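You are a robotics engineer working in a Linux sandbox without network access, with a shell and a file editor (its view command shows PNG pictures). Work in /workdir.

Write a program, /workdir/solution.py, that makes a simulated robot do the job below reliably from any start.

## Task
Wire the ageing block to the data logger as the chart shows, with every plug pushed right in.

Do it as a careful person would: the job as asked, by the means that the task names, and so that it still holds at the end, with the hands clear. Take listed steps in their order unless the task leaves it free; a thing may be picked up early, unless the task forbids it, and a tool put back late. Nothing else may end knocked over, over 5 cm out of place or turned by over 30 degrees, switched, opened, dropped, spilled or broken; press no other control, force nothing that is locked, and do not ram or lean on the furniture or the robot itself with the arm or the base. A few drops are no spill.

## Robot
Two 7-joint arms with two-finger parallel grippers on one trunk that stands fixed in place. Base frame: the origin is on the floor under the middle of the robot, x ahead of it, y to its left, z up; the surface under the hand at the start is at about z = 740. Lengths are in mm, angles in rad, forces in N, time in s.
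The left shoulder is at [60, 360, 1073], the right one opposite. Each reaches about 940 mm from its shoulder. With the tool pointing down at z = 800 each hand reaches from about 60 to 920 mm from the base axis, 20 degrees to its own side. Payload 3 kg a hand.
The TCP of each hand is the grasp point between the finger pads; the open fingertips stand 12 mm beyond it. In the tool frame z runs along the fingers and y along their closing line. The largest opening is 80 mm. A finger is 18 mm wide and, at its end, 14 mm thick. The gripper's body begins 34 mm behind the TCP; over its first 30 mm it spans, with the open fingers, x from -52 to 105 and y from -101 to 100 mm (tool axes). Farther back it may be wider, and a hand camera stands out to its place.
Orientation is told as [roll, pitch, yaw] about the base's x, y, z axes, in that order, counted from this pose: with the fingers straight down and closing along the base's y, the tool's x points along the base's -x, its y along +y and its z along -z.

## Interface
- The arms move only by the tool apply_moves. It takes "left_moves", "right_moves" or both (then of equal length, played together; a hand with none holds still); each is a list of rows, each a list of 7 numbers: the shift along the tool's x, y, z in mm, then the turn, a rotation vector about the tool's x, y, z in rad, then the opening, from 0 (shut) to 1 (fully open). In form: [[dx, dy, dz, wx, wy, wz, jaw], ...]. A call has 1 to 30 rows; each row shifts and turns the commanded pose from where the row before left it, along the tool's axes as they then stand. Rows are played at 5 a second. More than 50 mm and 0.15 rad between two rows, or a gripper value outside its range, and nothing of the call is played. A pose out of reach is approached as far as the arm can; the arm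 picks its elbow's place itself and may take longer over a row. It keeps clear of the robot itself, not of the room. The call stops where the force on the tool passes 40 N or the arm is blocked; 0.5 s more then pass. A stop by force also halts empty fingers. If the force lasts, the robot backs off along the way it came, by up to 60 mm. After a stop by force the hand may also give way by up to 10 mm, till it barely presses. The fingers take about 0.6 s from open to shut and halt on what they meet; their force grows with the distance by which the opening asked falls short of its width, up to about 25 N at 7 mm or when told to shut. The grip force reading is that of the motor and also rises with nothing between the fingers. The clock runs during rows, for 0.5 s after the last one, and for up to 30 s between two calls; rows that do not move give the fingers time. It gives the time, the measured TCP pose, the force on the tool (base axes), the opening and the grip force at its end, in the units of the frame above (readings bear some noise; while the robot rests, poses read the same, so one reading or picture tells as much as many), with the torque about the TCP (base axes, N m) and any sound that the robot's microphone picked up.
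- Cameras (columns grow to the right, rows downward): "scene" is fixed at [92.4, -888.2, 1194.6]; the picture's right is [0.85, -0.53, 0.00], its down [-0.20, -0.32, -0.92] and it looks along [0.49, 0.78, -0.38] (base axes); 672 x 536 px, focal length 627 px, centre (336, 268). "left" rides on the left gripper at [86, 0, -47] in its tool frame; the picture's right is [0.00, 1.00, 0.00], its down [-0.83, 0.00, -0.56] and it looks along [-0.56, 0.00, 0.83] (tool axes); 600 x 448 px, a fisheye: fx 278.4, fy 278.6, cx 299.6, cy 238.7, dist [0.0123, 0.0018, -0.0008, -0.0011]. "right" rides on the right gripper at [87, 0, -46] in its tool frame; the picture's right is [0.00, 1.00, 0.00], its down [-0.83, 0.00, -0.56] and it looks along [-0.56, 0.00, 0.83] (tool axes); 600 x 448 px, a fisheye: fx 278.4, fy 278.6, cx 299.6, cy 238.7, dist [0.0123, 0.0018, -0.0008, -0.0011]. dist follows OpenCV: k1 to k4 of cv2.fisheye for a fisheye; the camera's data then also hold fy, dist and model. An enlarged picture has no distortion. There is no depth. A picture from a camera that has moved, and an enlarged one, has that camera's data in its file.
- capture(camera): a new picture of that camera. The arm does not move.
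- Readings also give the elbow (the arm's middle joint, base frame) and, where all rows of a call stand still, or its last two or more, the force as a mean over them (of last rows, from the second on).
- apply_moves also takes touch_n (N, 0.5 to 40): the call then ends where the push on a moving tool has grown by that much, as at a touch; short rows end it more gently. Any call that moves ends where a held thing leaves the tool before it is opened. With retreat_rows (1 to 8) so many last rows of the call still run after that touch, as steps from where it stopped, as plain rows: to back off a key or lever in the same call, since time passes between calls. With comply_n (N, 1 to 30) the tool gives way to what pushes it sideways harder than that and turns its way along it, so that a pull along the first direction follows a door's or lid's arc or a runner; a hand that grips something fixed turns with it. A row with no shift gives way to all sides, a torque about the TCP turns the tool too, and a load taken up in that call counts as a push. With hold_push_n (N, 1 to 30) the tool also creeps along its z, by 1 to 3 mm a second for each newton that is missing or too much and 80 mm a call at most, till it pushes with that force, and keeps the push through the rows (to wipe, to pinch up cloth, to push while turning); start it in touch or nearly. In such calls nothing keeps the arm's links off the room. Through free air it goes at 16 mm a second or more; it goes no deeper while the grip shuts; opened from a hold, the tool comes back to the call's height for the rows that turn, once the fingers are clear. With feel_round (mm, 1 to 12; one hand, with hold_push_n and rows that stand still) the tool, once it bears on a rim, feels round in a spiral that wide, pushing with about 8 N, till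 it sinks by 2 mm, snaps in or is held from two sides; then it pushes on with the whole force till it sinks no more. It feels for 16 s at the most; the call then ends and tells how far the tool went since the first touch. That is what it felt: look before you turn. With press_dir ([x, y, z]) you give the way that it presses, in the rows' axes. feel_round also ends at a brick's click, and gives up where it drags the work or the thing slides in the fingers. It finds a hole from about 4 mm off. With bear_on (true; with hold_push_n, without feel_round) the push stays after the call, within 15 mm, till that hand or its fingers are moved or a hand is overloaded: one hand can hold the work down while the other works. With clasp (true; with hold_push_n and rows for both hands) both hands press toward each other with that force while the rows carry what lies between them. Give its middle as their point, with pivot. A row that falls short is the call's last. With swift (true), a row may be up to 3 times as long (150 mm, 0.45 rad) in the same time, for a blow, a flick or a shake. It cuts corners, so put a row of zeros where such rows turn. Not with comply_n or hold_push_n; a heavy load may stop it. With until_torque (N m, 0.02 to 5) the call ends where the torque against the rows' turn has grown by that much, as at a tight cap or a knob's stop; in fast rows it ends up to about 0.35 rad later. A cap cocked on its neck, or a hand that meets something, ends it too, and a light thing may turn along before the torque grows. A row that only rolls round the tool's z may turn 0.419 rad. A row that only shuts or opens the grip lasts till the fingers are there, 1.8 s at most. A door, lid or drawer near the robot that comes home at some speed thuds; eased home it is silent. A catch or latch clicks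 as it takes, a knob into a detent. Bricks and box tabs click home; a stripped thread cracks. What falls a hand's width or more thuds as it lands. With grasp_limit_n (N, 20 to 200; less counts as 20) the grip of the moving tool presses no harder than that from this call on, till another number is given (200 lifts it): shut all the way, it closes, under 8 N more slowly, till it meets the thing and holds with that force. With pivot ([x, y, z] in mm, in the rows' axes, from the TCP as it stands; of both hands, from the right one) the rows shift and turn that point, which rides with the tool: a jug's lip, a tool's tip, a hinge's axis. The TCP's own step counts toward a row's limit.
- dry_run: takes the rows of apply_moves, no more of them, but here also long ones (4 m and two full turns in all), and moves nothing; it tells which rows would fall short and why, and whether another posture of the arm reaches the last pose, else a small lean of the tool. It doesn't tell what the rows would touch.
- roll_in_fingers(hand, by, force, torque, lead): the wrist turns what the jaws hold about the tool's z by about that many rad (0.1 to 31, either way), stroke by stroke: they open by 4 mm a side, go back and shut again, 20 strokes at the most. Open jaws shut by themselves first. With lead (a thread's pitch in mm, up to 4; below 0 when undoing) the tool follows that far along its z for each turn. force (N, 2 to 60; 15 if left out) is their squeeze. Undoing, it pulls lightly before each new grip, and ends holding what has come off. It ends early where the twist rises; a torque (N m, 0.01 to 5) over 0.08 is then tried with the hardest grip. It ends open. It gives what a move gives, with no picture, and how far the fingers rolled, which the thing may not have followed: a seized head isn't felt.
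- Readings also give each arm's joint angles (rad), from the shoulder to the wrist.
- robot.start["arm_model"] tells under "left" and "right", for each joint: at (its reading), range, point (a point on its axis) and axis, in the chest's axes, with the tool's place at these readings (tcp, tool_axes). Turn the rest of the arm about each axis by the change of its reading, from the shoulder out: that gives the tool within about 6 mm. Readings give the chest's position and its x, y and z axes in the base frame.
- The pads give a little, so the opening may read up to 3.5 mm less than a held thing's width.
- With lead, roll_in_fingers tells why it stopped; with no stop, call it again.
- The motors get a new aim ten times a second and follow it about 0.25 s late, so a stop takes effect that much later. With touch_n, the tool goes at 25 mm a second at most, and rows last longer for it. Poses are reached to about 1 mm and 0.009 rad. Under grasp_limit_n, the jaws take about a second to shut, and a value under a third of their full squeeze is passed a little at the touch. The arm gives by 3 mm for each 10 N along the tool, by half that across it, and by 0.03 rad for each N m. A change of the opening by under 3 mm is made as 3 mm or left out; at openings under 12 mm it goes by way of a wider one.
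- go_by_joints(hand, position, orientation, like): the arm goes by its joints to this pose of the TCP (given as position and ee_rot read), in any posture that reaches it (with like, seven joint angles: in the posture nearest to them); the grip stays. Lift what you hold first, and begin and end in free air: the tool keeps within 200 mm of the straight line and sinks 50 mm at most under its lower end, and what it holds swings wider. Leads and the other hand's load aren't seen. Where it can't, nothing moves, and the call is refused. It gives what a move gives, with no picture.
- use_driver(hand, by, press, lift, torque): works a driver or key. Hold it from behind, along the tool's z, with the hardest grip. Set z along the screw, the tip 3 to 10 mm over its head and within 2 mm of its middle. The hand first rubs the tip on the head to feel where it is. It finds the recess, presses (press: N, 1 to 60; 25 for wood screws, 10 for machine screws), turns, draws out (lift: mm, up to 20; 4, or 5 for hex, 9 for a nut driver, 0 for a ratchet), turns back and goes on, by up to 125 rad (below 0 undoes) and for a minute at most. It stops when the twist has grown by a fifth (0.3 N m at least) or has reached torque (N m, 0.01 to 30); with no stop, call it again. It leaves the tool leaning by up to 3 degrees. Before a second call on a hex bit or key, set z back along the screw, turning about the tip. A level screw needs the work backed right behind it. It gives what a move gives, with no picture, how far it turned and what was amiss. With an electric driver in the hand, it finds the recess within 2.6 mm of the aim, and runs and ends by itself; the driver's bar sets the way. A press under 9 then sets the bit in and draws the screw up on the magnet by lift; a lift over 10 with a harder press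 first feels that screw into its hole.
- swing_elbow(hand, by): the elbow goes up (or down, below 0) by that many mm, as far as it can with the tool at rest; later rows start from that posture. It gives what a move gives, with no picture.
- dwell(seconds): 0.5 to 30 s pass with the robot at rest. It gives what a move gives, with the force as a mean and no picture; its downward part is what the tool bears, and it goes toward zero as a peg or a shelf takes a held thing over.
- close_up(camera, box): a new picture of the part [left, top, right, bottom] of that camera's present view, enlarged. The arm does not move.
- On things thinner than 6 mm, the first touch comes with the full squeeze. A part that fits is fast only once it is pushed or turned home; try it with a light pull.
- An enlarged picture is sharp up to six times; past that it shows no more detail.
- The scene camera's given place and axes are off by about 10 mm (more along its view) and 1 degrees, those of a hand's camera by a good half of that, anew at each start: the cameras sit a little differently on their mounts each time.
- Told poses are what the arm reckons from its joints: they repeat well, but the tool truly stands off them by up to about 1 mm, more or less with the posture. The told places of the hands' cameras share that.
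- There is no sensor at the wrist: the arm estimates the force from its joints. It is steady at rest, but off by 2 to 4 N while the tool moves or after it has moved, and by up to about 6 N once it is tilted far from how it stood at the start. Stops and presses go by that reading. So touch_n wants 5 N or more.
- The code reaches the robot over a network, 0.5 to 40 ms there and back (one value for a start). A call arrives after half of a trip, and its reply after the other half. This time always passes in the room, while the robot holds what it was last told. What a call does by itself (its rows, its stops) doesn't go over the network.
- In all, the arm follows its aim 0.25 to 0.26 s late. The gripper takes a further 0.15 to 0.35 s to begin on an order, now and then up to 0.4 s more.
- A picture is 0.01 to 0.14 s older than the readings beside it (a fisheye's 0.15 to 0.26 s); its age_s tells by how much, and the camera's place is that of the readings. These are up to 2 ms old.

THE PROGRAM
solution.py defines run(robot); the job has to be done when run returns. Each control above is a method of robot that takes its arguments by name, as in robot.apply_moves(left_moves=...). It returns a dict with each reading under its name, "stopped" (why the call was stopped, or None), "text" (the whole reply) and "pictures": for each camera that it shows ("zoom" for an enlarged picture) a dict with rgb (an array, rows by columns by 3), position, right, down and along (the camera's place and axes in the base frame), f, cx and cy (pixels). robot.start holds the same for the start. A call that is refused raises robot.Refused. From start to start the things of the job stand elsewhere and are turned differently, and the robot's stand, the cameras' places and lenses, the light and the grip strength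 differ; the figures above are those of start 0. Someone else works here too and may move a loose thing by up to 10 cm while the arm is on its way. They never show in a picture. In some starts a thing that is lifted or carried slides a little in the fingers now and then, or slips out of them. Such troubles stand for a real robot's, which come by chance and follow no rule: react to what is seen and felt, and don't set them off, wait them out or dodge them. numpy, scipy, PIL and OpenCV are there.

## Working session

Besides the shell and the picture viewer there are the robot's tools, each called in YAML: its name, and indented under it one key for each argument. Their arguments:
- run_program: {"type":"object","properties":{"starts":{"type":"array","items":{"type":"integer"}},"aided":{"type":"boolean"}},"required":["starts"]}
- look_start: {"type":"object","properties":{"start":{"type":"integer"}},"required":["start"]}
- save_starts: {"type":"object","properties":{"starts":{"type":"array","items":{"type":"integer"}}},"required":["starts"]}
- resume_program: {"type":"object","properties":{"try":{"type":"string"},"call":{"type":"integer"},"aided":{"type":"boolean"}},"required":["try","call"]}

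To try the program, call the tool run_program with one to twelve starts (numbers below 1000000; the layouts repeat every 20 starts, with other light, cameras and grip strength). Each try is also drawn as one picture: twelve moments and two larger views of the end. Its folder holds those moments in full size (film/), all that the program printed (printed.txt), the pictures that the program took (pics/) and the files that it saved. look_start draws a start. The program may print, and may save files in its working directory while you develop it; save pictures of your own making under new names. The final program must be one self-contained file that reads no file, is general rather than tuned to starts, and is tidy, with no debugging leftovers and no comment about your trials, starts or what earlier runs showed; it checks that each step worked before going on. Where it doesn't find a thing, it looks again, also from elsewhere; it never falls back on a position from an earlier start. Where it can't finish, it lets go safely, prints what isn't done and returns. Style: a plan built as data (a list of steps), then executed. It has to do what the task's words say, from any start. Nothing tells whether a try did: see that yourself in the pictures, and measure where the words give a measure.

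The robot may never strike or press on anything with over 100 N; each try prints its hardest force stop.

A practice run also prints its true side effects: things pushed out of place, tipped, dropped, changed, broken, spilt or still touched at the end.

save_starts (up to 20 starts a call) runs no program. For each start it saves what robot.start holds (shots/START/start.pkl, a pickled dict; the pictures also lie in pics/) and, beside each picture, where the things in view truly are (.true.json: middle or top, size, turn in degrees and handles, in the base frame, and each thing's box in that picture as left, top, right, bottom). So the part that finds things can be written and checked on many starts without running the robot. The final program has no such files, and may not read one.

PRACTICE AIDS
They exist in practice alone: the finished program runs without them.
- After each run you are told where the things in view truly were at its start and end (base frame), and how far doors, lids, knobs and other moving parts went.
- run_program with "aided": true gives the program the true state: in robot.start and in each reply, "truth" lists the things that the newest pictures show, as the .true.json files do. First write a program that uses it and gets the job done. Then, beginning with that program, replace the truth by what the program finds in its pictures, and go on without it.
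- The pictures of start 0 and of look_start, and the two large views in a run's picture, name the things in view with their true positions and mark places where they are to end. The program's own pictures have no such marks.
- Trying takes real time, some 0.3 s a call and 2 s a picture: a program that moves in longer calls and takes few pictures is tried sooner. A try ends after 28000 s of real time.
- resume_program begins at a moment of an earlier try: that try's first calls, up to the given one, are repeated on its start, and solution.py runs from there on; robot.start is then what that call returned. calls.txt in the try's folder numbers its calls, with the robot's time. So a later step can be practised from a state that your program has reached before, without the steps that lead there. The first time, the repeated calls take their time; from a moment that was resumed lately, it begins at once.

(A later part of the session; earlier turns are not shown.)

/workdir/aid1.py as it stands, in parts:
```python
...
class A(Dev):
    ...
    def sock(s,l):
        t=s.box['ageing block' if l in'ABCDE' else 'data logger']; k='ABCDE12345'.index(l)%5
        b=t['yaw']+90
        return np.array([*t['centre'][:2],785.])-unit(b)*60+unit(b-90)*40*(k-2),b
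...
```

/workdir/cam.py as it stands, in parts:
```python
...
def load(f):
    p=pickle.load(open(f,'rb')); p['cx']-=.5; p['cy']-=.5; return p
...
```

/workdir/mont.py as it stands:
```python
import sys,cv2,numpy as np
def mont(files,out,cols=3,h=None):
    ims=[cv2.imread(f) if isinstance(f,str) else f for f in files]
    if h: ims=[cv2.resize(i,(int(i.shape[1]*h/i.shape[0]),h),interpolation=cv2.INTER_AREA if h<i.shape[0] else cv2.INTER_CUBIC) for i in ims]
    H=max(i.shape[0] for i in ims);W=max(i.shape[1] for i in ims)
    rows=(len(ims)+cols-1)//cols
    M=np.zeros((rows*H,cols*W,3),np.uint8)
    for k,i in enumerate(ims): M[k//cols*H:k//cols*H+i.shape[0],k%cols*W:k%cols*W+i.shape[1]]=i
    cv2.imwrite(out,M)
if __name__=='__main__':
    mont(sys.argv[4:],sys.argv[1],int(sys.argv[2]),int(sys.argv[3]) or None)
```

View /workdir/v/m.png

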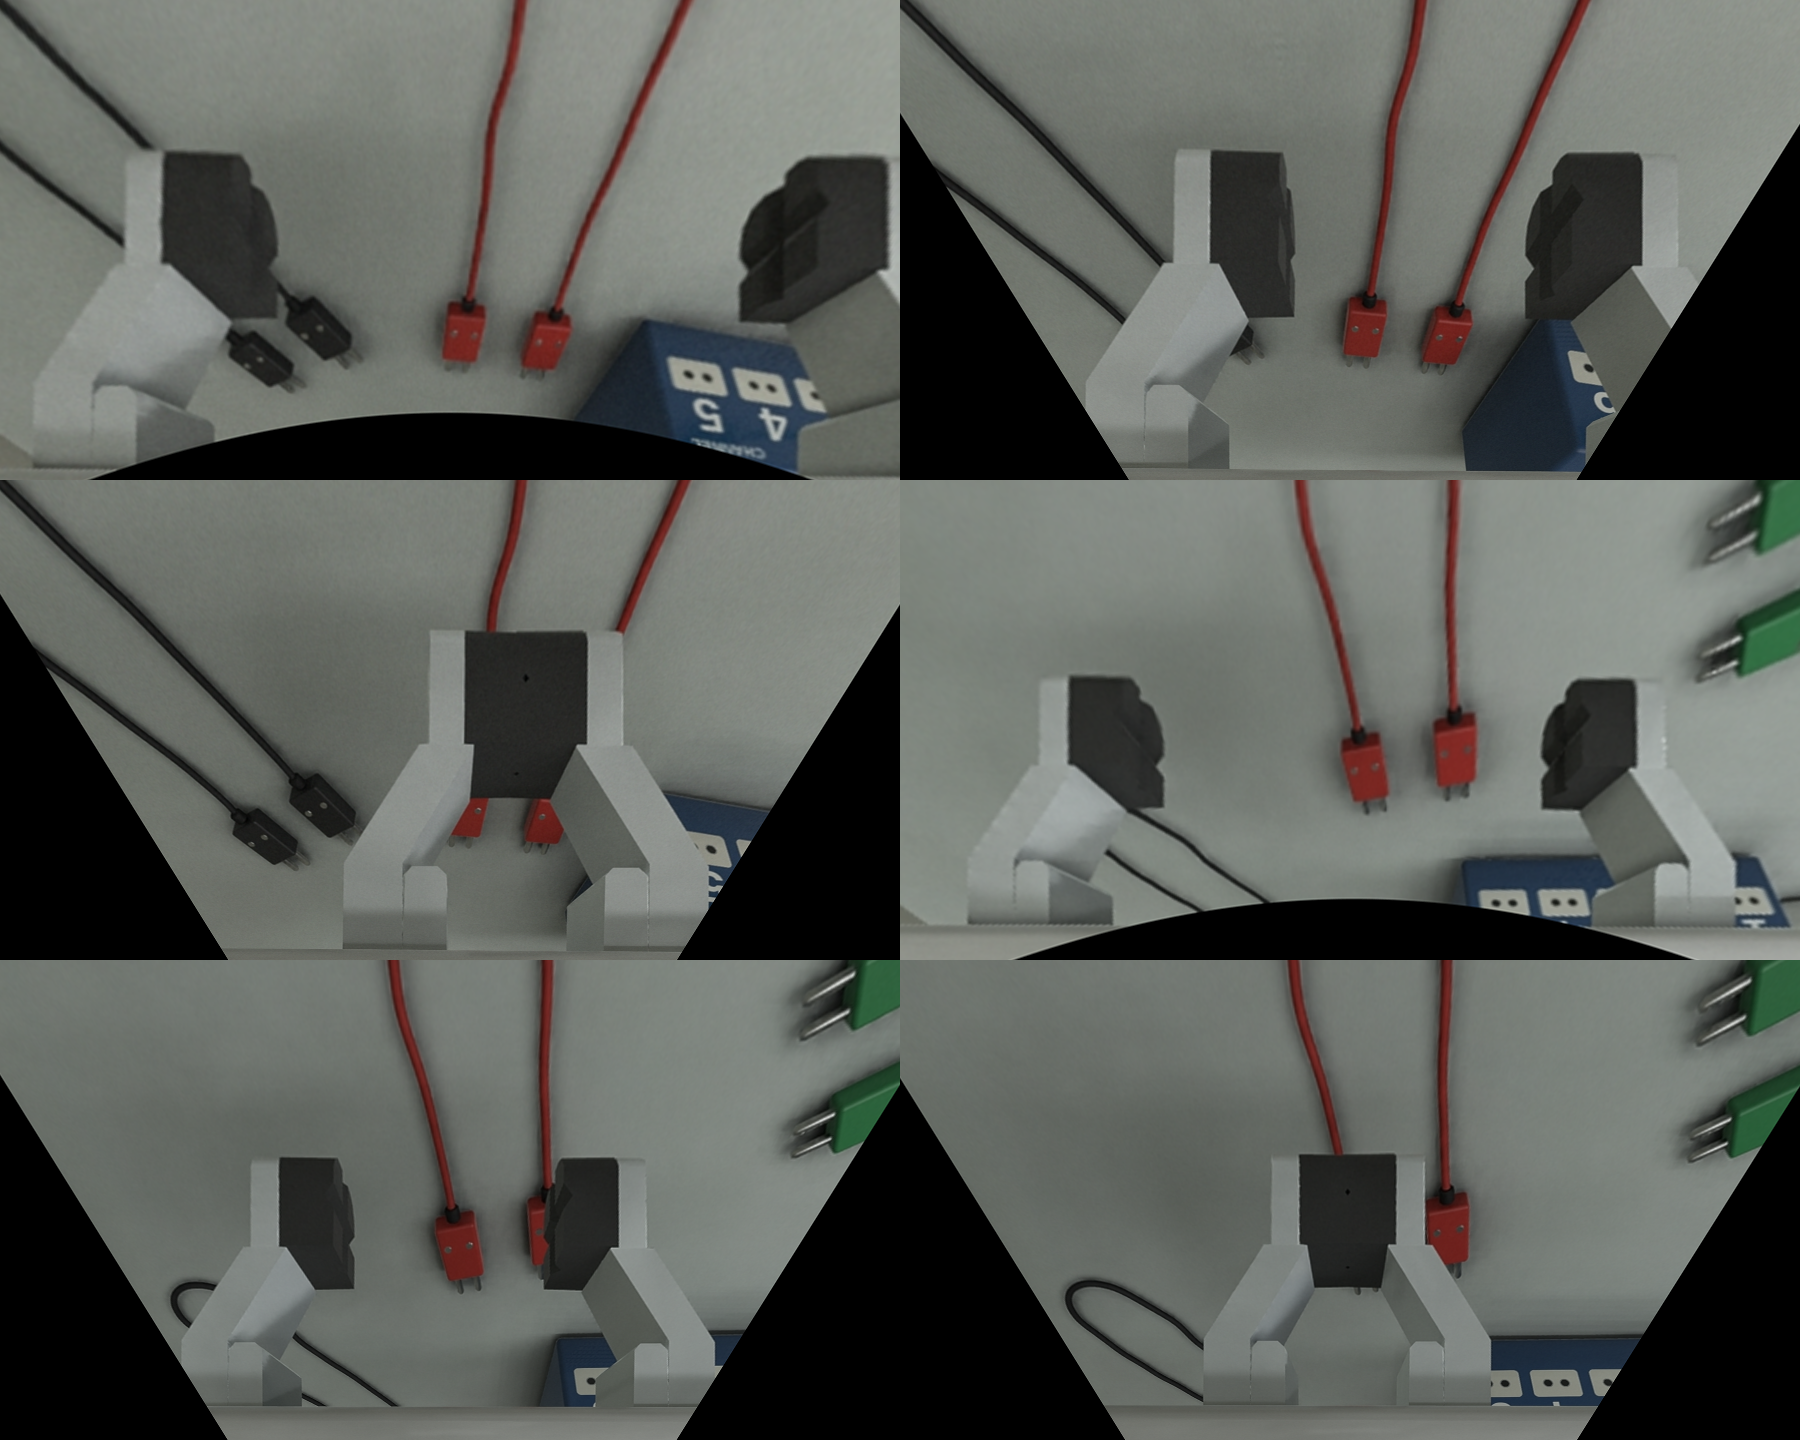

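```bash
mkdir -p /workdir/src; cd /workdir; cat > src/a_base.py <<'E'
"""Wire the ageing block to the data logger as the wiring chart shows.

Lengths are in mm and angles in degrees unless a name says otherwise.  A heading
is a direction on the table: 0 is straight ahead of the robot, 90 to its left.
"""
from dataclasses import dataclass, field, replace
from itertools import permutations, product

import cv2
import numpy as np
from scipy.optimize import least_squares, linear_sum_assignment
from scipy.sparse import coo_matrix
from scipy.sparse.csgraph import dijkstra
from scipy.spatial.transform import Rotation

TABLE = 740.0
UP = np.array([0.0, 0.0, 1.0])
COLOURS = ("red", "yellow", "green", "blue", "black")

BOX_WIDTH, BOX_DEPTH, BOX_HEIGHT = 210.0, 120.0, 100.0
SOCKET_HEIGHT, SOCKET_PITCH = 45.0, 40.0

PLUG_LENGTH, PLUG_WIDTH, PLUG_HEIGHT = 34.0, 22.0, 13.0
PIN_LENGTH, RELIEF_LENGTH = 15.0, 7.0

PAD_THICKNESS = 8.45
PAD_TIP_EDGE = np.array([8.5, 0.0, 11.5])  # the pads' edge that the camera sees, tool frame


class Trouble(Exception):
    """A step did not work; the message says what was seen or felt."""


# ---------------------------------------------------------------- geometry

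def ahead(heading):
    return np.array([np.cos(np.radians(heading)), np.sin(np.radians(heading)), 0.0])


def leftward(heading):
    return ahead(heading + 90.0)


def bearing(vector):
    return float(np.degrees(np.arctan2(vector[1], vector[0])))


def wrap(angle):
    return (angle + 180.0) % 360.0 - 180.0


def at_height(point, height):
    """The point that lies `height` above the table, over `point`."""
    return np.array([point[0], point[1], TABLE + height])


def body_axes(heading, pitch=0.0, roll=0.0):
    """Columns: forward, left and up of a thing whose nose is raised by `pitch`."""
    return Rotation.from_euler("xyz", [roll, -pitch, heading], degrees=True).as_matrix()


def tool_axes(yaw, lean):
    """Fingers down, tipped toward `yaw` by `lean`; the camera trails behind them."""
    return body_axes(yaw, lean) @ np.diag([-1.0, 1.0, -1.0])


# ---------------------------------------------------------------- pictures

class View:
    """A picture with its camera; `mount` is how the camera sits off its told place."""

    def __init__(self, picture, tool=None, mount=np.zeros(6)):
        self.picture, self.tool = picture, tool
        self.rgb = picture["rgb"]
        told = np.array([picture[name] for name in ("right", "down", "along")], float)
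        self.position = np.array(picture["position"], float) + mount[:3] @ told
        self.axes = Rotation.from_rotvec(mount[3:]).as_matrix() @ told
        self.focal = np.array([picture["f"], picture.get("fy", picture["f"])])
        self.centre = np.array([picture["cx"], picture["cy"]]) - 0.5
        self.bend = [*picture["dist"][::-1], 1.0] if picture.get("model") == "fisheye" else None

    def remounted(self, mount):
        return View(self.picture, self.tool, mount)

    def project(self, points):
        local = (np.asarray(points, float) - self.position) @ self.axes.T
        if self.bend is None:
            gain = 1.0 / np.maximum(local[..., 2], 1e-3)
        else:
            radius = np.hypot(local[..., 0], local[..., 1]) + 1e-9
            angle = np.arctan2(radius, local[..., 2])
            gain = angle * np.polyval(self.bend, angle ** 2) / radius
        return self.centre + self.focal * local[..., :2] * gain[..., None]

    def shows(self, points):
        """Which points fall inside the picture."""
        pixels = self.project(points)
        inside = ((pixels > 1) & (pixels < np.array(self.rgb.shape[1::-1]) - 2)).all(-1)
        return inside & (np.linalg.norm((pixels - self.centre) / self.focal, axis=-1) < 1.03
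                         if self.bend else True)

    def sample(self, points):
        """The colours at a two-dimensional array of points."""
        pixels = self.project(points).astype(np.float32)
        return cv2.remap(self.rgb.astype(np.float32), pixels, None, cv2.INTER_LINEAR)

    def miss(self, point, pixel):
        """How far, in mm across the line of sight, `point` is from where it was seen."""
        distance = np.linalg.norm(np.asarray(point) - self.position, axis=-1)
        return (self.project(point) - pixel) / self.focal * distance[..., None]


def grid(middle, across, down, width, height, scale):
    """The points of a flat rectangle, `scale` of them to the mm, as rows by columns."""
    columns, rows = (
        (np.arange(count) - (count - 1) / 2) / scale
        for count in (round(width * scale), round(height * scale)))
    return middle + columns[None, :, None] * across + rows[:, None, None] * down


def grey(image):
    return image.mean(axis=-1, dtype=np.float32)


def best_match(image, template):
    """(score, offset): where `template` fits best, in pixels from the image's middle."""
    scores = cv2.matchTemplate(image, template, cv2.TM_CCOEFF_NORMED)
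    _, score, _, (column, row) = cv2.minMaxLoc(scores)
    if not (0 < row < scores.shape[0] - 1 and 0 < column < scores.shape[1] - 1):
        return 0.0, np.zeros(2)
    peak = [index + vertex(*line) for index, line in (
        (column, scores[row, column - 1:column + 2]), (row, scores[row - 1:row + 2, column]))]
    return score, peak - (np.array(scores.shape[::-1]) - 1) / 2


def vertex(before, peak, after):
    """Where a parabola through three samples peaks, counted from the middle one."""
    return 0.5 * (before - after) / np.minimum(before - 2 * peak + after, -1e-9)


def spot(view, point, across, down, template, scale, reach):
    """(score, point): where a flat pattern is, on its plane and within `reach` of `point`."""
    height, width = np.array(template.shape) / scale + 2 * reach
    image = grey(view.sample(grid(point, across, down, width, height, scale)))
    score, (right, below) = best_match(image, template)
    return score, point + (right * across + below * down) / scale


E
cat > src/b_boxes.py <<'E'
# ---------------------------------------------------------------- the two boxes

FACE_SCALE = 3.0    # pixels to the mm in patterns of a box's face
SWEEP_SCALE = 0.7   # the same while searching for a box
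LABEL_RISE = 25.0   # from a socket up to the middle of its label


def socket_pattern(shades):
    """One pitch of a socket row; `shades` are the greys of face, plate and holes."""
    points = grid(np.zeros(2), np.array([1, 0]), np.array([0, 1]), SOCKET_PITCH, 28, 4 * FACE_SCALE)
    side, rise = np.abs(points[..., 0]), np.abs(points[..., 1])
    image = np.select([np.hypot(side - 5.5, rise) < 2.8, (side < 16) & (rise < 11)],
                      shades[:0:-1], shades[0]).astype(np.float32)
    image = cv2.resize(image, None, fx=0.25, fy=0.25, interpolation=cv2.INTER_AREA)
    return cv2.GaussianBlur(image, (0, 0), 0.4 * FACE_SCALE)


@dataclass
class Box:
    """The ageing block or the logger; `middle` is its third socket, `heading` points into it."""
    name: str
    sockets: str
    shades: tuple
    clutter: float = 0.0            # height of the things on its lid
    middle: np.ndarray = None
    heading: float = 0.0
    face: np.ndarray = None         # how its sockets and labels look

    def socket(self, label):
        return self.middle + (2 - self.sockets.index(label)) * SOCKET_PITCH * leftward(self.heading)

    @property
    def centre(self):
        return self.middle + BOX_DEPTH / 2 * ahead(self.heading)

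    def placed(self, x, y, heading, height=TABLE + SOCKET_HEIGHT):
        return replace(self, middle=np.array([x, y, height]), heading=heading)

    def local(self, points):
        """Points as depth behind the face, offset to the left and height over the table."""
        return (np.asarray(points) - at_height(self.middle, 0)) @ body_axes(self.heading)

    def learn_face(self, view):
        self.face = grey(view.sample(grid(self.middle + 12 * UP, -leftward(self.heading), -UP,
                                          5 * SOCKET_PITCH, 52, FACE_SCALE)))

    def label_pattern(self, label):
        cell = np.hsplit(self.face, 5)[self.sockets.index(label)]
        margin = round(5 * FACE_SCALE)
        return cell[:round(26 * FACE_SCALE), margin:-margin]

    def marks(self):
        """(socket, rise, pattern) for everything on the face that can be spotted."""
        plate = socket_pattern(self.shades)
        for label in self.sockets:
            yield label, 0.0, plate
            if self.face is not None:
                yield label, LABEL_RISE, self.label_pattern(label)


def sweep_for(box, view, xs, headings, y, breadth):
    """(score, box): the upright plane on which the picture shows the box's face best."""
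    if box.face is None:
        pattern, rise = np.tile(socket_pattern(box.shades), 5), 0.0
    else:
        pattern, rise = box.face, 12.0
    shrink = SWEEP_SCALE / FACE_SCALE
    pattern = cv2.resize(pattern, None, fx=shrink, fy=shrink, interpolation=cv2.INTER_AREA)
    best = (0.0, box)
    for x, heading in product(xs, headings):
        across = -leftward(heading)
        points = grid(at_height((x, y), SOCKET_HEIGHT + rise), across, -UP,
                      breadth + 5 * SOCKET_PITCH, 24 + len(pattern) / SWEEP_SCALE, SWEEP_SCALE)
        score, (right, below) = best_match(grey(view.sample(points)), pattern)
        if score > best[0]:
            found = at_height((x, y), SOCKET_HEIGHT) + (right * across - below * UP) / SWEEP_SCALE
            best = (score, box.placed(*found[:2], heading, found[2]))
    return best


def sightings(box, view, reach):
    """(socket, rise, pixel) for each plate and label that the picture shows clearly."""
    found = []
    for label, rise, pattern in box.marks():
        point = box.socket(label) + rise * UP
        if view.shows(point):
            score, seen = spot(view, point, -leftward(box.heading), -UP, pattern, FACE_SCALE, reach)
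            if score > 0.8:
                found.append((label, rise, view.project(seen)))
    return found


def mark_misses(box, view, seen):
    points = np.array([box.socket(label) + rise * UP for label, rise, _ in seen])
    return view.miss(points, np.array([pixel for *_, pixel in seen]))


def refine_box(box, view, reaches=(9.0, 4.0), least=4):
    """The box as this picture shows it, near where it is thought to be; None if it isn't there."""
    for reach in reaches:
        seen = sightings(box, view, reach)
        if len(seen) < least:
            return None
        guess = np.array([*box.middle[:2], box.heading, TABLE + SOCKET_HEIGHT])

        def misses(values):
            return np.r_[mark_misses(box.placed(*values), view, seen).ravel(),
                         (values - guess) * [0.02, 0.02, 0.05, 0.1]]

        box = box.placed(*least_squares(misses, guess, loss="soft_l1", f_scale=0.3).x)
    agree = np.linalg.norm(mark_misses(box, view, seen), axis=1) < 0.8
    return box if agree.sum() >= max(least, 0.7 * len(seen)) else None


def search_box(box, view):
    """The box, wherever on the bench this picture shows it; None if it doesn't."""
    _, rough = sweep_for(box, view, np.arange(420, 900, 12), np.arange(-30, 31, 6), 0.0, 700)
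    if rough.middle is None:
        return None
    x, y, _ = rough.middle
    _, rough = sweep_for(rough, view, x + np.arange(-16, 17, 4), rough.heading + np.arange(-6, 7, 2), y, 30)
    return refine_box(rough, view)


# ---------------------------------------------------------------- the hand cameras

def pad_corners(view, opening):
    """(point, pixel) for the outer tip corner of each finger pad; None if they don't stand out."""
    position, axes = view.tool
    scale, found = 4.0, []
    for side in (-1, 1):
        pattern = np.ones((16 * 4, 9 * 4), np.float32)
        pattern[4 * 4:, :5 * 4] = 0
        corner = position + axes @ (PAD_TIP_EDGE + [0, side * (opening / 2 + PAD_THICKNESS), 0])
        outward, down = side * axes[:, 1], -axes[:, 2]
        to_middle = 4 * down - 0.5 * outward
        score, seen = spot(view, corner + to_middle, outward, down,
                           cv2.GaussianBlur(pattern, (0, 0), 1.5), scale, 32)
        if score < 0.9:
            return None
        found.append((corner, view.project(seen - to_middle)))
    return found


def fit_mount(pad_view, pads, face_views, boxes):
    """(mount, boxes, error): the camera's seat that explains both the pads and the socket rows.

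    `face_views` holds (view, sightings of each box).
    """
    def unpack(values):
        places = values[6:].reshape(-1, 3)
        return values[:6], [box.placed(*place) for box, place in zip(boxes, places)]

    def misses(values):
        mount, placed = unpack(values)
        parts = [3.0 * pad_view.remounted(mount).miss(*map(np.array, zip(*pads))).ravel(),
                 mount * np.repeat([0.01, 10.0], 3)]
        for view, seen in face_views:
            parts += [mark_misses(box, view.remounted(mount), marks).ravel()
                      for box, marks in zip(placed, seen) if marks]
        return np.concatenate(parts)

    guess = np.concatenate([np.zeros(6), *[[*box.middle[:2], box.heading] for box in boxes]])
    result = least_squares(misses, guess, x_scale="jac")
    return *unpack(result.x), float(np.sqrt(np.mean(result.fun ** 2)))


E
cat > dv.py <<'E'
import sys,glob,pickle,json,importlib.util,numpy as np,cv2,time
def build():
    s=''.join(open(f).read() for f in sorted(glob.glob('/workdir/src/*.py')))
    open('/workdir/core.py','w').write(s)
build()
sys.path.insert(0,'/workdir')
from core import *
import core
from mont import mont
def vload(f,h='right',mount=np.zeros(6)):
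    p=pickle.load(open(f,'rb')); r=p['read']
    return View(p,(np.array(r[h+'_position']),Rotation.from_euler('xyz',r[h+'_ee_rot']).as_matrix()@np.diag([-1.,1,-1])),mount)
np.set_printoptions(precision=2,suppress=True,linewidth=200)
E
cat > t2.py <<'E'
from dv import *
from lay import boxes as tb
M=[]
for i in range(20):
    t0=time.time()
    for n in('r0','r3','r4','r1','r2'):
        v=vload(f'data/{i}/{n}.pkl'); pads=pad_corners(v,80.05)
        if pads: break
    if not pads: print(i,'no pads'); continue
    m,_,_=fit_mount(v,pads,[],[])
    v1=vload(f'data/{i}/r1.pkl',mount=m)
    B=[search_box(b,v1) for b in(Box('ageing block','ABCDE',(160,105,30)),Box('data logger','12345',(60,160,25)))]
    if None in B: print(i,'no box',B,m); continue
    V=[vload(f'data/{i}/{k}.pkl',mount=m) for k in('r1','r2','r3','r4','r0')]
    for reach in(10,4):
        fv=[(w.remounted(m),[sightings(b,w.remounted(m),reach) for b in B]) for w in V]
        m,B,e=fit_mount(v,pads,fv,B)
    T=tb(i); w=v.remounted(m); off=v.tool[1].T@(w.position-v.tool[0])
    err=np.concatenate([[*(b.centre[:2]-T[b.name]['centre'][:2]),b.heading-T[b.name]['yaw']-90] for b in B])
    print(i,n,off,np.degrees(m[3:]),round(e,2),[sum(map(len,s)) for _,s in fv],err,round(time.time()-t0,1)); M.append([*off,*err])
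    pickle.dump((m,B),open(f'data/{i}/cal.pkl','wb'))
print(np.mean(M,0),np.std(M,0))
E
python t2.py
```

```text
0 no box [None, Box(name='data logger', sockets='12345', shades=(60, 160, 25), clutter=0.0, middle=array([ 646.77, -177.14,  783.19]), heading=np.float64(-10.544758039381563), face=None)] [-10.11   8.16  16.61   0.     0.     0.01]
1 no box [None, Box(name='data logger', sockets='12345', shades=(60, 160, 25), clutter=0.0, middle=array([ 693.02, -184.91,  782.4 ]), heading=np.float64(-2.0467453495892496), face=None)] [ 0.33  1.25  5.13 -0.   -0.   -0.  ]
2 r1 [ 90.66  -2.12 -51.22] [0.25 0.04 0.46] 0.85 [10, 10, 10, 10, 10] [ 0.62  0.42  0.35  1.1   1.53 -0.09] 2.7
3 no box [Box(name='ageing block', sockets='ABCDE', shades=(160, 105, 30), clutter=0.0, middle=array([632.88, 108.34, 782.12]), heading=np.float64(-3.7868220557049472), face=None), None] [ 6.    3.08 -3.67  0.   -0.    0.  ]
4 r1 [ 93.01  -0.09 -50.22] [ 0.45 -0.16 -0.6 ] 0.68 [10, 10, 10, 10, 9] [-0.39  0.37 -0.01  0.66  0.88  0.16] 2.6
5 no box [None, None] [-1.57  0.7   5.49 -0.    0.    0.  ]
6 r4 [ 83.2   -0.75 -41.74] [0.5  0.42 0.5 ] 1.15 [10, 10, 10, 10, 9] [ 4.76 -3.38 -0.05  4.79 -2.46  0.08] 2.6
7 r1 [ 76.33  -3.21 -28.85] [0.01 0.26 0.71] 1.28 [10, 10, 10, 10, 8] [ 7.1   0.1   0.37  6.94 -0.06  0.36] 2.6
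8 no box [None, None] [-0.08  7.74 26.55 -0.   -0.   -0.  ]
9 r1 [ 83.77   3.6  -46.76] [ 0.5  -0.05 -0.53] 0.65 [10, 10, 10, 10, 9] [-0.03 -0.04  0.08  0.53  0.89  0.36] 2.7
10 r3 [ 80.43  -1.   -35.56] [-0.52 -0.33  0.  ] 0.81 [10, 10, 10, 9, 9] [ 1.44 -0.9  -0.22  1.69  0.26  0.11] 2.6
11 r1 [ 89.39   1.3  -42.75] [ 0.35 -0.3   0.12] 1.58 [10, 10, 10, 8, 10] [ 7.    0.56  0.27  7.31  0.19 -0.39] 2.7
12 no box [None, Box(name='data logger', sockets='12345', shades=(60, 160, 25), clutter=0.0, middle=array([ 607.7 , -189.13,  782.35]), heading=np.float64(-3.4715803819656936), face=None)] [-6.04  2.94  5.49  0.    0.01  0.01]
13 r0 [ 92.71  -4.17 -51.17] [-0.03  0.11 -0.3 ] 0.57 [10, 10, 8, 8, 10] [ 2.05 -1.08 -0.13  0.73 -1.03  0.04] 2.6
14 r3 [ 90.47   3.05 -38.58] [-0.13 -0.2  -0.09] 0.97 [10, 10, 10, 10, 5] [ 1.06  0.44  0.04  1.62  0.67 -0.08] 2.7
15 no box [None, Box(name='data logger', sockets='12345', shades=(60, 160, 25), clutter=0.0, middle=array([ 672.14, -198.65,  784.32]), heading=np.float64(1.7114689412180921), face=None)] [ 0.65 -2.46  1.93 -0.    0.    0.  ]
16 no box [None, Box(name='data logger', sockets='12345', shades=(60, 160, 25), clutter=0.0, middle=array([524.99, -89.65, 781.66]), heading=np.float64(-2.8481748501633004), face=None)] [-4.74 -2.44 -2.61 -0.   -0.   -0.01]
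17 no box [None, Box(name='data logger', sockets='12345', shades=(60, 160, 25), clutter=0.0, middle=array([697.39, -21.84, 785.23]), heading=np.float64(-7.795243078858313), face=None)] [ 4.01  4.24 -3.91  0.   -0.   -0.  ]
18 r3 [ 86.17   2.52 -37.08] [ 0.18  0.09 -0.1 ] 0.76 [10, 6, 8, 9, 6] [ 0.38  0.28 -0.18  1.66  0.66  0.11] 2.5
19 r4 [ 88.73   4.87 -50.92] [ 0.34  0.22 -0.12] 0.7 [10, 10, 10, 10, 10] [ 1.32 -0.29  0.26  1.07 -0.2   0.05] 2.7
[ 86.81   0.36 -43.17   2.3   -0.32   0.07   2.56   0.12   0.06] [5.09 2.8  7.23 2.59 1.1  0.2  2.42 1.04 0.2 ]
```

```bash
cd /workdir; cat > t3.py <<'E'
from dv import *
ims=[]
for i in(0,3,5,6,7,8,11,12):
  for n in('r0','l0'):
    v=vload(f'data/{i}/{n}.pkl','left' if n[0]=='l' else 'right'); P,A=v.tool
    im=v.sample(grid(P+A@[8.5,0,0],A[:,1],-A[:,2],170,80,2.6)).astype(np.uint8)[...,::-1].copy()
    for side in(-1,1):
        pattern = np.ones((16 * 4, 9 * 4), np.float32);pattern[4 * 4:, :5 * 4] = 0
        corner = P + A @ (PAD_TIP_EDGE + [0, side * (40 + PAD_THICKNESS), 0]); o,d=side*A[:,1],-A[:,2]; tm=4*d-.5*o
        s,seen=spot(v,corner+tm,o,d,cv2.GaussianBlur(pattern,(0,0),1.5),4.,32); q=A.T@(seen-tm-P)
        u=(int((q[1]+85)*2.6),int((40-q[2])*2.6)); cv2.circle(im,u,3,(0,0,255),1); cv2.putText(im,f'{i} {s:.2f}',(u[0]-30,u[1]-10),0,.5,(0,0,255))
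    ims.append(im)
mont(ims,'v/m.png',4)
E
python t3.py
```

```text
(no output)
```

View /workdir/v/m.png

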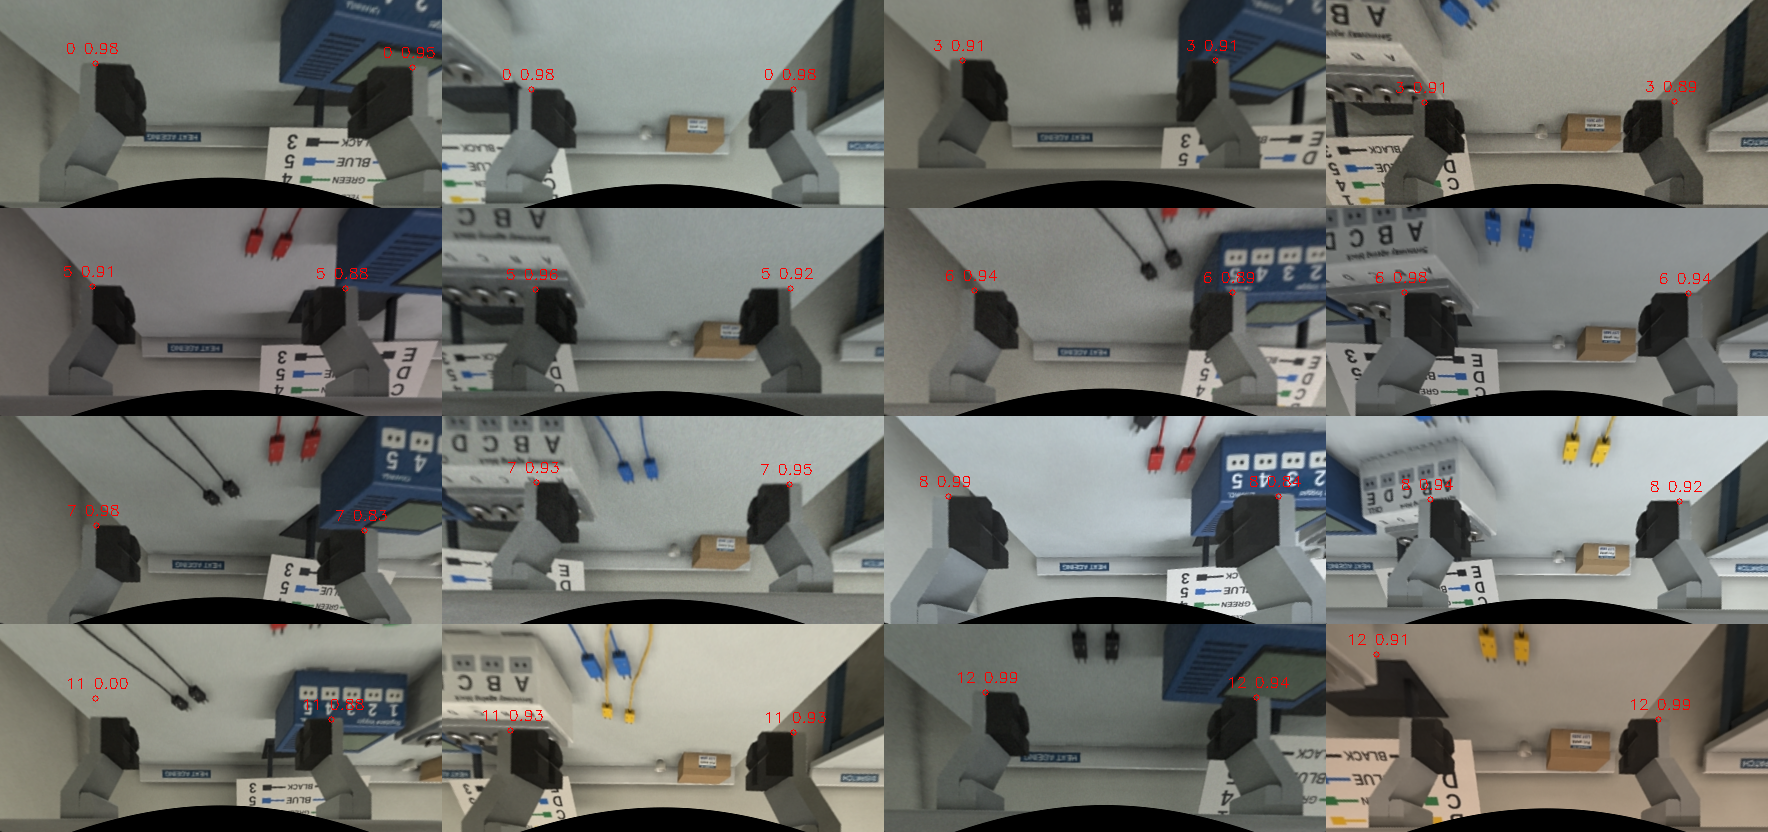

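```bash
cd /workdir; cat > t4.py <<'E'
from dv import *
for i in range(20):
    a=vload(f'data/{i}/r1.pkl'); z=vload(f'data/{i}/r1z.pkl'); l=vload(f'data/{i}/l0.pkl','left')
    # zoom vs fisheye consistency: warp fisheye into zoom and measure local shifts
    u,v=np.meshgrid(np.arange(600.),np.arange(600.)); d=np.stack([(u-z.centre[0])/z.focal[0],(v-z.centre[1])/z.focal[1],np.ones_like(u)],-1)@z.axes
    w=grey(a.sample(a.position+d*100)); g=grey(z.rgb.astype(np.float32)); R=[]
    for y in range(20,540,40):
      for x in range(20,540,40):
        t=g[y:y+50,x:x+50]
        gy,gx=np.gradient(cv2.GaussianBlur(t,(0,0),1.5))
        if np.linalg.eigvalsh(np.cov(gx.ravel(),gy.ravel()))[0]<1: continue
        s,o=best_match(w[y-10:y+60,x-10:x+60],t)
        if s>.93:R.append([x+25-z.centre[0],y+25-z.centre[1],*o])
    R=np.array(R); A=np.c_[np.ones(len(R)),R[:,:2]/100]; c=np.linalg.lstsq(A,R[:,2:],rcond=None)[0]
    P=a.picture
    print(i,P['f'],P['fy'],P['cx'],P['cy'],P['dist'],l.picture['f'],'| z',z.picture['f'],z.picture['cx'],z.picture['cy'],len(R),c.ravel(),(R[:,2:]-A@c).std().round(2))
E
python t4.py
```

```text
0 278.4 278.6 299.6 238.7 [ 0.01  0.   -0.   -0.  ] 278.4 | z 309.2 298.9 366.9 67 [-0.18 -0.08  0.03  0.03  0.01 -0.07] 0.16
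1 278.4 278.6 299.6 238.7 [ 0.01  0.   -0.   -0.  ] 278.4 | z 309.2 298.9 366.9 52 [-0.24 -0.08  0.04  0.02  0.01 -0.04] 0.18
2 278.4 278.6 299.6 238.7 [ 0.01  0.   -0.   -0.  ] 278.4 | z 309.2 298.9 366.9 61 [-0.14  0.06  0.07  0.03 -0.07 -0.14] 0.23
3 278.4 278.6 299.6 238.7 [ 0.01  0.   -0.   -0.  ] 278.4 | z 309.2 298.9 366.9 77 [-0.08 -0.04  0.02  0.03 -0.1  -0.11] 0.2
4 278.4 278.6 299.6 238.7 [ 0.01  0.   -0.   -0.  ] 278.4 | z 309.2 298.9 366.9 47 [-0.22 -0.14  0.06  0.02  0.04 -0.05] 0.21
5 278.4 278.6 299.6 238.7 [ 0.01  0.   -0.   -0.  ] 278.4 | z 309.2 298.9 366.9 69 [-0.23 -0.03  0.04  0.    0.01 -0.1 ] 0.14
6 278.4 278.6 299.6 238.7 [ 0.01  0.   -0.   -0.  ] 278.4 | z 309.2 298.9 366.9 66 [-0.2  -0.01  0.05 -0.   -0.03 -0.11] 0.25
7 278.4 278.6 299.6 238.7 [ 0.01  0.   -0.   -0.  ] 278.4 | z 309.2 298.9 366.9 63 [-0.18 -0.06  0.06  0.02 -0.04 -0.1 ] 0.32
8 278.4 278.6 299.6 238.7 [ 0.01  0.   -0.   -0.  ] 278.4 | z 309.2 298.9 366.9 64 [-0.18 -0.05  0.04  0.02 -0.   -0.11] 0.16
9 278.4 278.6 299.6 238.7 [ 0.01  0.   -0.   -0.  ] 278.4 | z 309.2 298.9 366.9 50 [-0.19 -0.08  0.05  0.03  0.01 -0.06] 0.16
10 278.4 278.6 299.6 238.7 [ 0.01  0.   -0.   -0.  ] 278.4 | z 309.2 298.9 366.9 64 [-0.17 -0.09  0.    0.04 -0.01 -0.05] 0.22
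11 278.4 278.6 299.6 238.7 [ 0.01  0.   -0.   -0.  ] 278.4 | z 309.2 298.9 366.9 62 [-0.16  0.05  0.07 -0.01 -0.04 -0.2 ] 0.3
12 278.4 278.6 299.6 238.7 [ 0.01  0.   -0.   -0.  ] 278.4 | z 309.2 298.9 366.9 77 [-0.16 -0.07  0.02 -0.02 -0.04 -0.09] 0.23
13 278.4 278.6 299.6 238.7 [ 0.01  0.   -0.   -0.  ] 278.4 | z 309.2 298.9 366.9 54 [-0.17 -0.04  0.04  0.03 -0.03 -0.06] 0.16
14 278.4 278.6 299.6 238.7 [ 0.01  0.   -0.   -0.  ] 278.4 | z 309.2 298.9 366.9 73 [-0.13 -0.11  0.04 -0.01 -0.07 -0.03] 0.23
15 278.4 278.6 299.6 238.7 [ 0.01  0.   -0.   -0.  ] 278.4 | z 309.2 298.9 366.9 77 [-0.12  0.01  0.05 -0.02 -0.11 -0.08] 0.28
16 278.4 278.6 299.6 238.7 [ 0.01  0.   -0.   -0.  ] 278.4 | z 309.2 298.9 366.9 76 [-0.21 -0.14  0.01  0.01  0.02 -0.07] 0.23
17 278.4 278.6 299.6 238.7 [ 0.01  0.   -0.   -0.  ] 278.4 | z 309.2 298.9 366.9 57 [-0.24 -0.05 -0.   -0.01  0.   -0.08] 0.14
18 278.4 278.6 299.6 238.7 [ 0.01  0.   -0.   -0.  ] 278.4 | z 309.2 298.9 366.9 81 [-0.27 -0.08  0.01 -0.02 -0.02 -0.07] 0.27
19 278.4 278.6 299.6 238.7 [ 0.01  0.   -0.   -0.  ] 278.4 | z 309.2 298.9 366.9 57 [-0.19 -0.09  0.03  0.06 -0.04 -0.06] 0.17
```

```bash
cd /workdir; python - <<'E'
import re
s=open('src/a_base.py').read()
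s=s.replace('mount=np.zeros(6)):\n        self.picture','mount=np.zeros(7)):\n        self.picture').replace("self.axes = Rotation.from_rotvec(mount[3:]).as_matrix() @ told","self.axes = Rotation.from_rotvec(mount[3:6]).as_matrix() @ told\n        self.axes[:2] *= 1.0 + mount[6]")
open('src/a_base.py','w').write(s)
s=open('src/b_boxes.py').read()
s=s.replace("values[6:].reshape","values[7:].reshape").replace("return values[:6], [box","return values[:7], [box").replace("mount * np.repeat([0.01, 10.0], 3)","mount * np.repeat([0.01, 10.0, 5.0], [3, 3, 1])").replace("[np.zeros(6), *[[","[np.zeros(7), *[[").replace("if score < 0.9:","if score < 0.8:")
open('src/b_boxes.py','w').write(s)
s=open('dv.py').read().replace('np.zeros(6)','np.zeros(7)');open('dv.py','w').write(s)
s=open('t2.py').read().replace("np.degrees(m[3:])","np.degrees(m[3:6]),round(m[6]*100,2)").replace("if None in B: print(i,'no box',B,m); continue","""if None in B:
        print('no box',[b is None for b in B],end=' '); T=tb(i)
        B=[b.placed(*(np.array([*T[b.name]['centre']])-60*ahead(T[b.name]['yaw']+90))[:2],T[b.name]['yaw']+90) for b in(Box('ageing block','ABCDE',(160,105,30)),Box('data logger','12345',(60,160,25)))]""").replace("('r0','r3','r4','r1','r2')","('r3','r0','r4','r1','r2')")
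open('t2.py','w').write(s)
E
python t2.py
```

```text
no box [True, False] 0 r3 [ 67.24  -6.36 -33.64] [-0.1   0.69  0.24] -2.77 0.37 [10, 10, 10, 9, 9] [0.87 3.41 0.31 0.08 3.33 0.18] 2.8
1 r3 [ 81.11   0.43 -42.36] [ 0.08  0.03 -0.3 ] -2.44 0.28 [10, 10, 7, 9, 9] [ 0.71  1.54 -0.32  1.97  1.62  0.48] 2.8
2 r3 [ 87.69  -1.94 -49.65] [-0.14  0.16  0.49] -1.35 0.18 [10, 10, 10, 10, 10] [-0.57 -0.44  0.27 -0.16  0.4  -0.1 ] 2.7
no box [True, False] 3 r3 [ 80.09   8.1  -44.46] [ 0.3   0.2  -0.01] -4.26 0.45 [10, 10, 10, 10, 7] [ 0.19  0.73 -0.06 -0.31  0.27  0.17] 2.8
no box [True, True] 4 r0 [ 65.88 -11.64 -24.62] [ 0.7   1.16 -0.21] -10.97 1.02 [1, 0, 4, 0, 4] [ 6.71 20.83 -1.08 15.3  24.12  0.37] 2.9
5 r3 [ 80.27   3.15 -40.05] [0.4  0.33 0.23] -3.69 0.33 [10, 10, 10, 10, 8] [1.31 1.35 0.22 0.64 1.15 0.11] 2.9
no box [True, False] 6 r3 [ 80.22   4.36 -38.12] [0.32 0.61 0.57] -2.15 0.6 [10, 10, 10, 10, 9] [ 1.65  1.33 -0.07  1.42  2.25  0.03] 2.5
7 r3 [ 80.26  -2.96 -29.23] [0.08 0.6  0.81] -1.2 0.34 [10, 10, 10, 10, 8] [ 1.04 -2.29  0.47  1.09 -2.25  0.33] 2.4
no box [True, True] 8 r3 [ 63.94  -0.29 -29.1 ] [-0.2  -0.2  -0.14] -1.99 0.23 [10, 10, 8, 7, 9] [-0.5   2.25  0.16 -0.08  1.92  0.29] 2.4
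no box [True, True] 9 r3 [ 65.43  -6.28 -20.86] [-0.07  5.43 10.97] -2.71 0.6 [0, 1, 0, 0, 0] [-148.43  -49.13   93.17    0.      0.      0.  ] 2.5
no box [True, True] 10 r3 [ 78.24  -0.67 -32.62] [-0.69 -0.13  0.04] -2.27 0.28 [10, 10, 10, 9, 9] [-0.16 -1.43 -0.23 -0.15 -0.63 -0.01] 2.6
11 r1 [ 84.15   1.54 -37.96] [-0.16 -0.11  0.25] -3.07 0.44 [10, 10, 10, 8, 10] [ 2.58 -0.43  0.38  2.2  -0.81  0.07] 2.7
12 r3 [ 75.91  -2.99 -39.79] [0.05 0.61 0.79] -3.49 0.55 [10, 10, 10, 10, 9] [ 0.95  2.5  -0.18 -0.22  2.25 -0.54] 2.8
no box [True, True] 13 r3 [ 78.31  11.68 -50.34] [-1.93  9.72  6.25] -7.46 0.54 [0, 2, 2, 0, 0] [-23.03 -29.21   2.47 -34.83 -44.26 -26.97] 2.8
14 r3 [ 87.46   2.99 -34.96] [-0.39 -0.2  -0.08] -2.77 0.3 [10, 10, 10, 10, 5] [-1.02  0.71  0.21 -0.66  0.78 -0.  ] 2.8
no box [True, True] 15 r3 [ 90.78  -9.1  -61.08] [ 0.04  3.2  12.29] -1.81 0.67 [0, 0, 0, 0, 0] [19.55 -6.78 -1.08  0.    0.    0.  ] 2.5
no box [True, False] 16 r3 [ 87.98  -3.56 -46.33] [ 0.43  0.52 -0.37] -3.25 0.31 [10, 10, 8, 10, 6] [-0.7  -0.75 -0.13 -0.77 -0.46 -0.17] 2.7
no box [True, True] 17 r3 [ 59.4    7.76 -38.51] [-4.25  5.67 -5.72] -13.59 0.52 [5, 0, 0, 4, 0] [-112140.73 -502200.78 -137689.14     -34.26     -43.55      -8.82] 2.7
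no box [True, True] 18 r3 [ 84.13   2.73 -34.62] [-0.04  0.22 -0.09] -2.19 0.35 [10, 6, 8, 9, 6] [-0.53  0.08 -0.18 -0.34  0.23  0.08] 2.6
no box [True, True] 19 r3 [ 69.98  -4.36 -24.95] [-0.04  4.78 10.13] -2.08 0.6 [0, 0, 0, 0, 0] [ -39.79 -101.57  -86.83    0.      0.      0.  ] 2.7
[    77.42     -0.37    -37.66  -5616.   -25117.91  -6884.08     -2.45     -2.68     -1.73] [     8.88      5.74      9.55  24438.47 109450.32  30008.75     11.21     14.71      6.11]
```

```bash
cd /workdir; cat > t5.py <<'E'
from dv import *
from lay import boxes as tb
import os
def padsall(i):
    C=[]
    for n in('r0','r1','r2','r3','r4'):
        v=vload(f'data/{i}/{n}.pkl'); p=pad_corners(v,80.05)
        if p: C.append((v,p,np.ravel([q for _,q in p])))
    med=np.median([c[2] for c in C],0); return min(C,key=lambda c:abs(c[2]-med).max())[:2]
if not os.path.exists('obs.pkl'):
  O=[]
  for i in range(20):
    v,pads=padsall(i); m,_,_=fit_mount(v,pads,[],[]); T=tb(i)
    B=[b.placed(*(np.array([*T[b.name]['centre']])-60*ahead(T[b.name]['yaw']+90))[:2],T[b.name]['yaw']+90) for b in(Box('ageing block','ABCDE',(160,105,30)),Box('data logger','12345',(60,160,25)))]
    B0=B
    V=[vload(f'data/{i}/{k}.pkl',mount=m) for k in('r1','r2','r3','r4','r0','r1z','r2z')]
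    for reach in(14,6,4):
        fv=[(w.remounted(m),[sightings(b,w.remounted(m),reach) for b in B]) for w in V]
        m,B,e=fit_mount(v,pads,fv,B)
    O.append((v,pads,fv,B0,m,B))
  pickle.dump(O,open('obs.pkl','wb'))
O=pickle.load(open('obs.pkl','rb'))
def proj(w,m,L,X):
    P=w.picture; told=np.array([P[n] for n in('right','down','along')]); c=(X-(np.array(P['position'])+m[:3]@told))@(Rotation.from_rotvec(m[3:6]).as_matrix()@told).T
    xy=c[:,:2]/c[:,2:]; r2=(xy**2).sum(1,keepdims=True); th=np.arctan(np.sqrt(r2))
    xy=xy*(1+L['tan']+L['k1']*r2)*np.tan(th*(1+L['th']+L['k']*th*th))/np.tan(th)+[L['cx'],L['cy']]
    xy=xy*[1,1+L['asp']]
    return xy,np.linalg.norm(c,axis=1)
def norm(w,uv):
    import cam; p=dict(w.picture); p['cx']-=.5;p['cy']-=.5; d=cam.ray(p,uv)@cam.axes(p).T; return d
for free in([],['tan'],['th'],['z'],['z','th'],['z','tan'],['th','k'],['tan','k1'],['z','pitch','th'],['th','cx','cy'],['th','z','k','cx','cy','asp','pitch']):
    R=[]
    for v,pads,fv,B0,m,B in O:
        D=[(w,bi,np.array(['ABCDE12345'.index(l)%5 for l,_,_ in s]),norm(w,np.array([p for *_,p in s]))) for w,ss in fv for bi,s in enumerate(ss) if s]
        pp=np.array([p for p,_ in pads]); pd=norm(v,np.array([q for _,q in pads]))
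        def f(x):
            L=dict(tan=0,th=0,k=0,k1=0,cx=0,cy=0,z=0,pitch=0,asp=0); L.update(zip(free,x[12:]))
            def e(w,X,d):
                xy,dist=proj(w,x,L,X); u=np.c_[xy,np.ones(len(xy))]; u/=np.linalg.norm(u,axis=1,keepdims=True); return ((u-d)*dist[:,None]).ravel()
            r=[3*e(v,pp,pd),x[:6]*np.repeat([.01,10],3)]
            for w,bi,k,d in D:
                b=x[6+3*bi:9+3*bi]; r.append(e(w,np.array([b[0],b[1],785+L['z']])+(2-k)[:,None]*(40+L['pitch'])*leftward(b[2]),d))
            return np.concatenate(r)
        x0=np.r_[m[:6],[[*b.middle[:2],b.heading] for b in B][0],[[*b.middle[:2],b.heading] for b in B][1],np.zeros(len(free))]
        o=least_squares(f,x0,x_scale='jac'); x=o.x
        R.append([np.sqrt(np.mean(o.fun**2)*1.5),*(x[6:8]-B0[0].middle[:2]),*x[:3],*np.degrees(x[3:6]),*[a*(1 if n in('z','pitch') else 100) for a,n in zip(x[12:],free)]])
    print(free,'\n  mean',np.mean(R,0),'\n  std ',np.std(R,0))
E
time python t5.py
```

```text
[] 
  mean [ 0.67  1.41 -0.16 -0.27 -1.07  2.39  0.14  0.04  0.02] 
  std  [0.24 1.42 1.03 3.81 4.42 8.38 0.28 0.29 0.39]
['tan'] 
  mean [ 0.27 -0.18 -0.54 -0.07 -0.61  6.05 -0.03  0.16  0.05 -1.77] 
  std  [0.08 0.88 1.03 3.8  4.32 7.91 0.29 0.28 0.39 0.63]
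['th'] 
  mean [ 0.36 -0.06 -1.23  0.18 -0.6   5.44 -0.03  0.29  0.05 -1.09] 
  std  [0.09 0.88 1.33 3.85 4.32 8.08 0.3  0.29 0.39 0.39]
['z'] 
  mean [ 0.42  0.29 -0.36  0.03  0.46  3.2  -0.89  0.17 -0.05 -5.02] 
  std  [0.21 1.31 1.14 3.82 4.25 8.24 0.41 0.3  0.4  2.35]
['z', 'th'] 
  mean [ 0.3  -0.08 -1.01  0.19 -0.02  4.87 -0.47  0.28  0.   -2.35 -0.73] 
  std  [0.09 0.95 1.29 3.85 4.25 8.12 0.28 0.28 0.39 0.7  0.4 ]
['z', 'tan'] 
  mean [ 0.24 -0.11 -0.52 -0.01 -0.26  5.55 -0.3   0.18  0.03 -1.41 -1.38] 
  std  [0.08 0.89 1.06 3.8  4.23 7.96 0.26 0.29 0.39 0.78 0.58]
['th', 'k'] 
  mean [ 0.26 -0.23 -0.69 -0.01 -0.59  6.08 -0.04  0.19  0.05 -1.64  0.74] 
  std  [0.08 0.87 1.05 3.79 4.31 7.93 0.29 0.29 0.39 0.56 0.23]
['tan', 'k1'] 
  mean [ 0.26 -0.22 -0.68 -0.01 -0.59  6.07 -0.04  0.19  0.05 -1.69 -0.12] 
  std  [0.08 0.88 1.04 3.79 4.31 7.92 0.3  0.3  0.39 0.58 0.09]
['z', 'pitch', 'th'] 
  mean [ 0.3  -0.04 -1.    0.2  -0.01  4.87 -0.47  0.28  0.   -2.35  0.02 -0.73] 
  std  [0.09 0.98 1.28 3.85 4.25 8.12 0.28 0.28 0.39 0.7  0.03 0.4 ]
['th', 'cx', 'cy'] 
  mean [ 0.33  0.3  -0.59 -0.02 -0.81  5.24 -0.17  0.26  0.05 -0.98 -0.17 -0.41] 
  std  [0.09 0.89 1.21 3.78 4.37 8.07 0.28 0.28 0.39 0.41 0.34 0.26]
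['th', 'z', 'k', 'cx', 'cy', 'asp', 'pitch'] 
  mean [ 0.2   0.53 -0.46 -0.05 -0.51  5.49 -0.18  0.17  0.03 -1.07 -1.3   0.49 -0.03 -0.01 -0.28 -0.  ] 
  std  [0.06 1.69 1.18 3.77 4.32 7.91 0.3  0.28 0.39 0.68 0.83 0.34 0.32 0.32 0.32 0.03]
real	0m30.800s
user	0m29.725s
sys	0m1.135s
```

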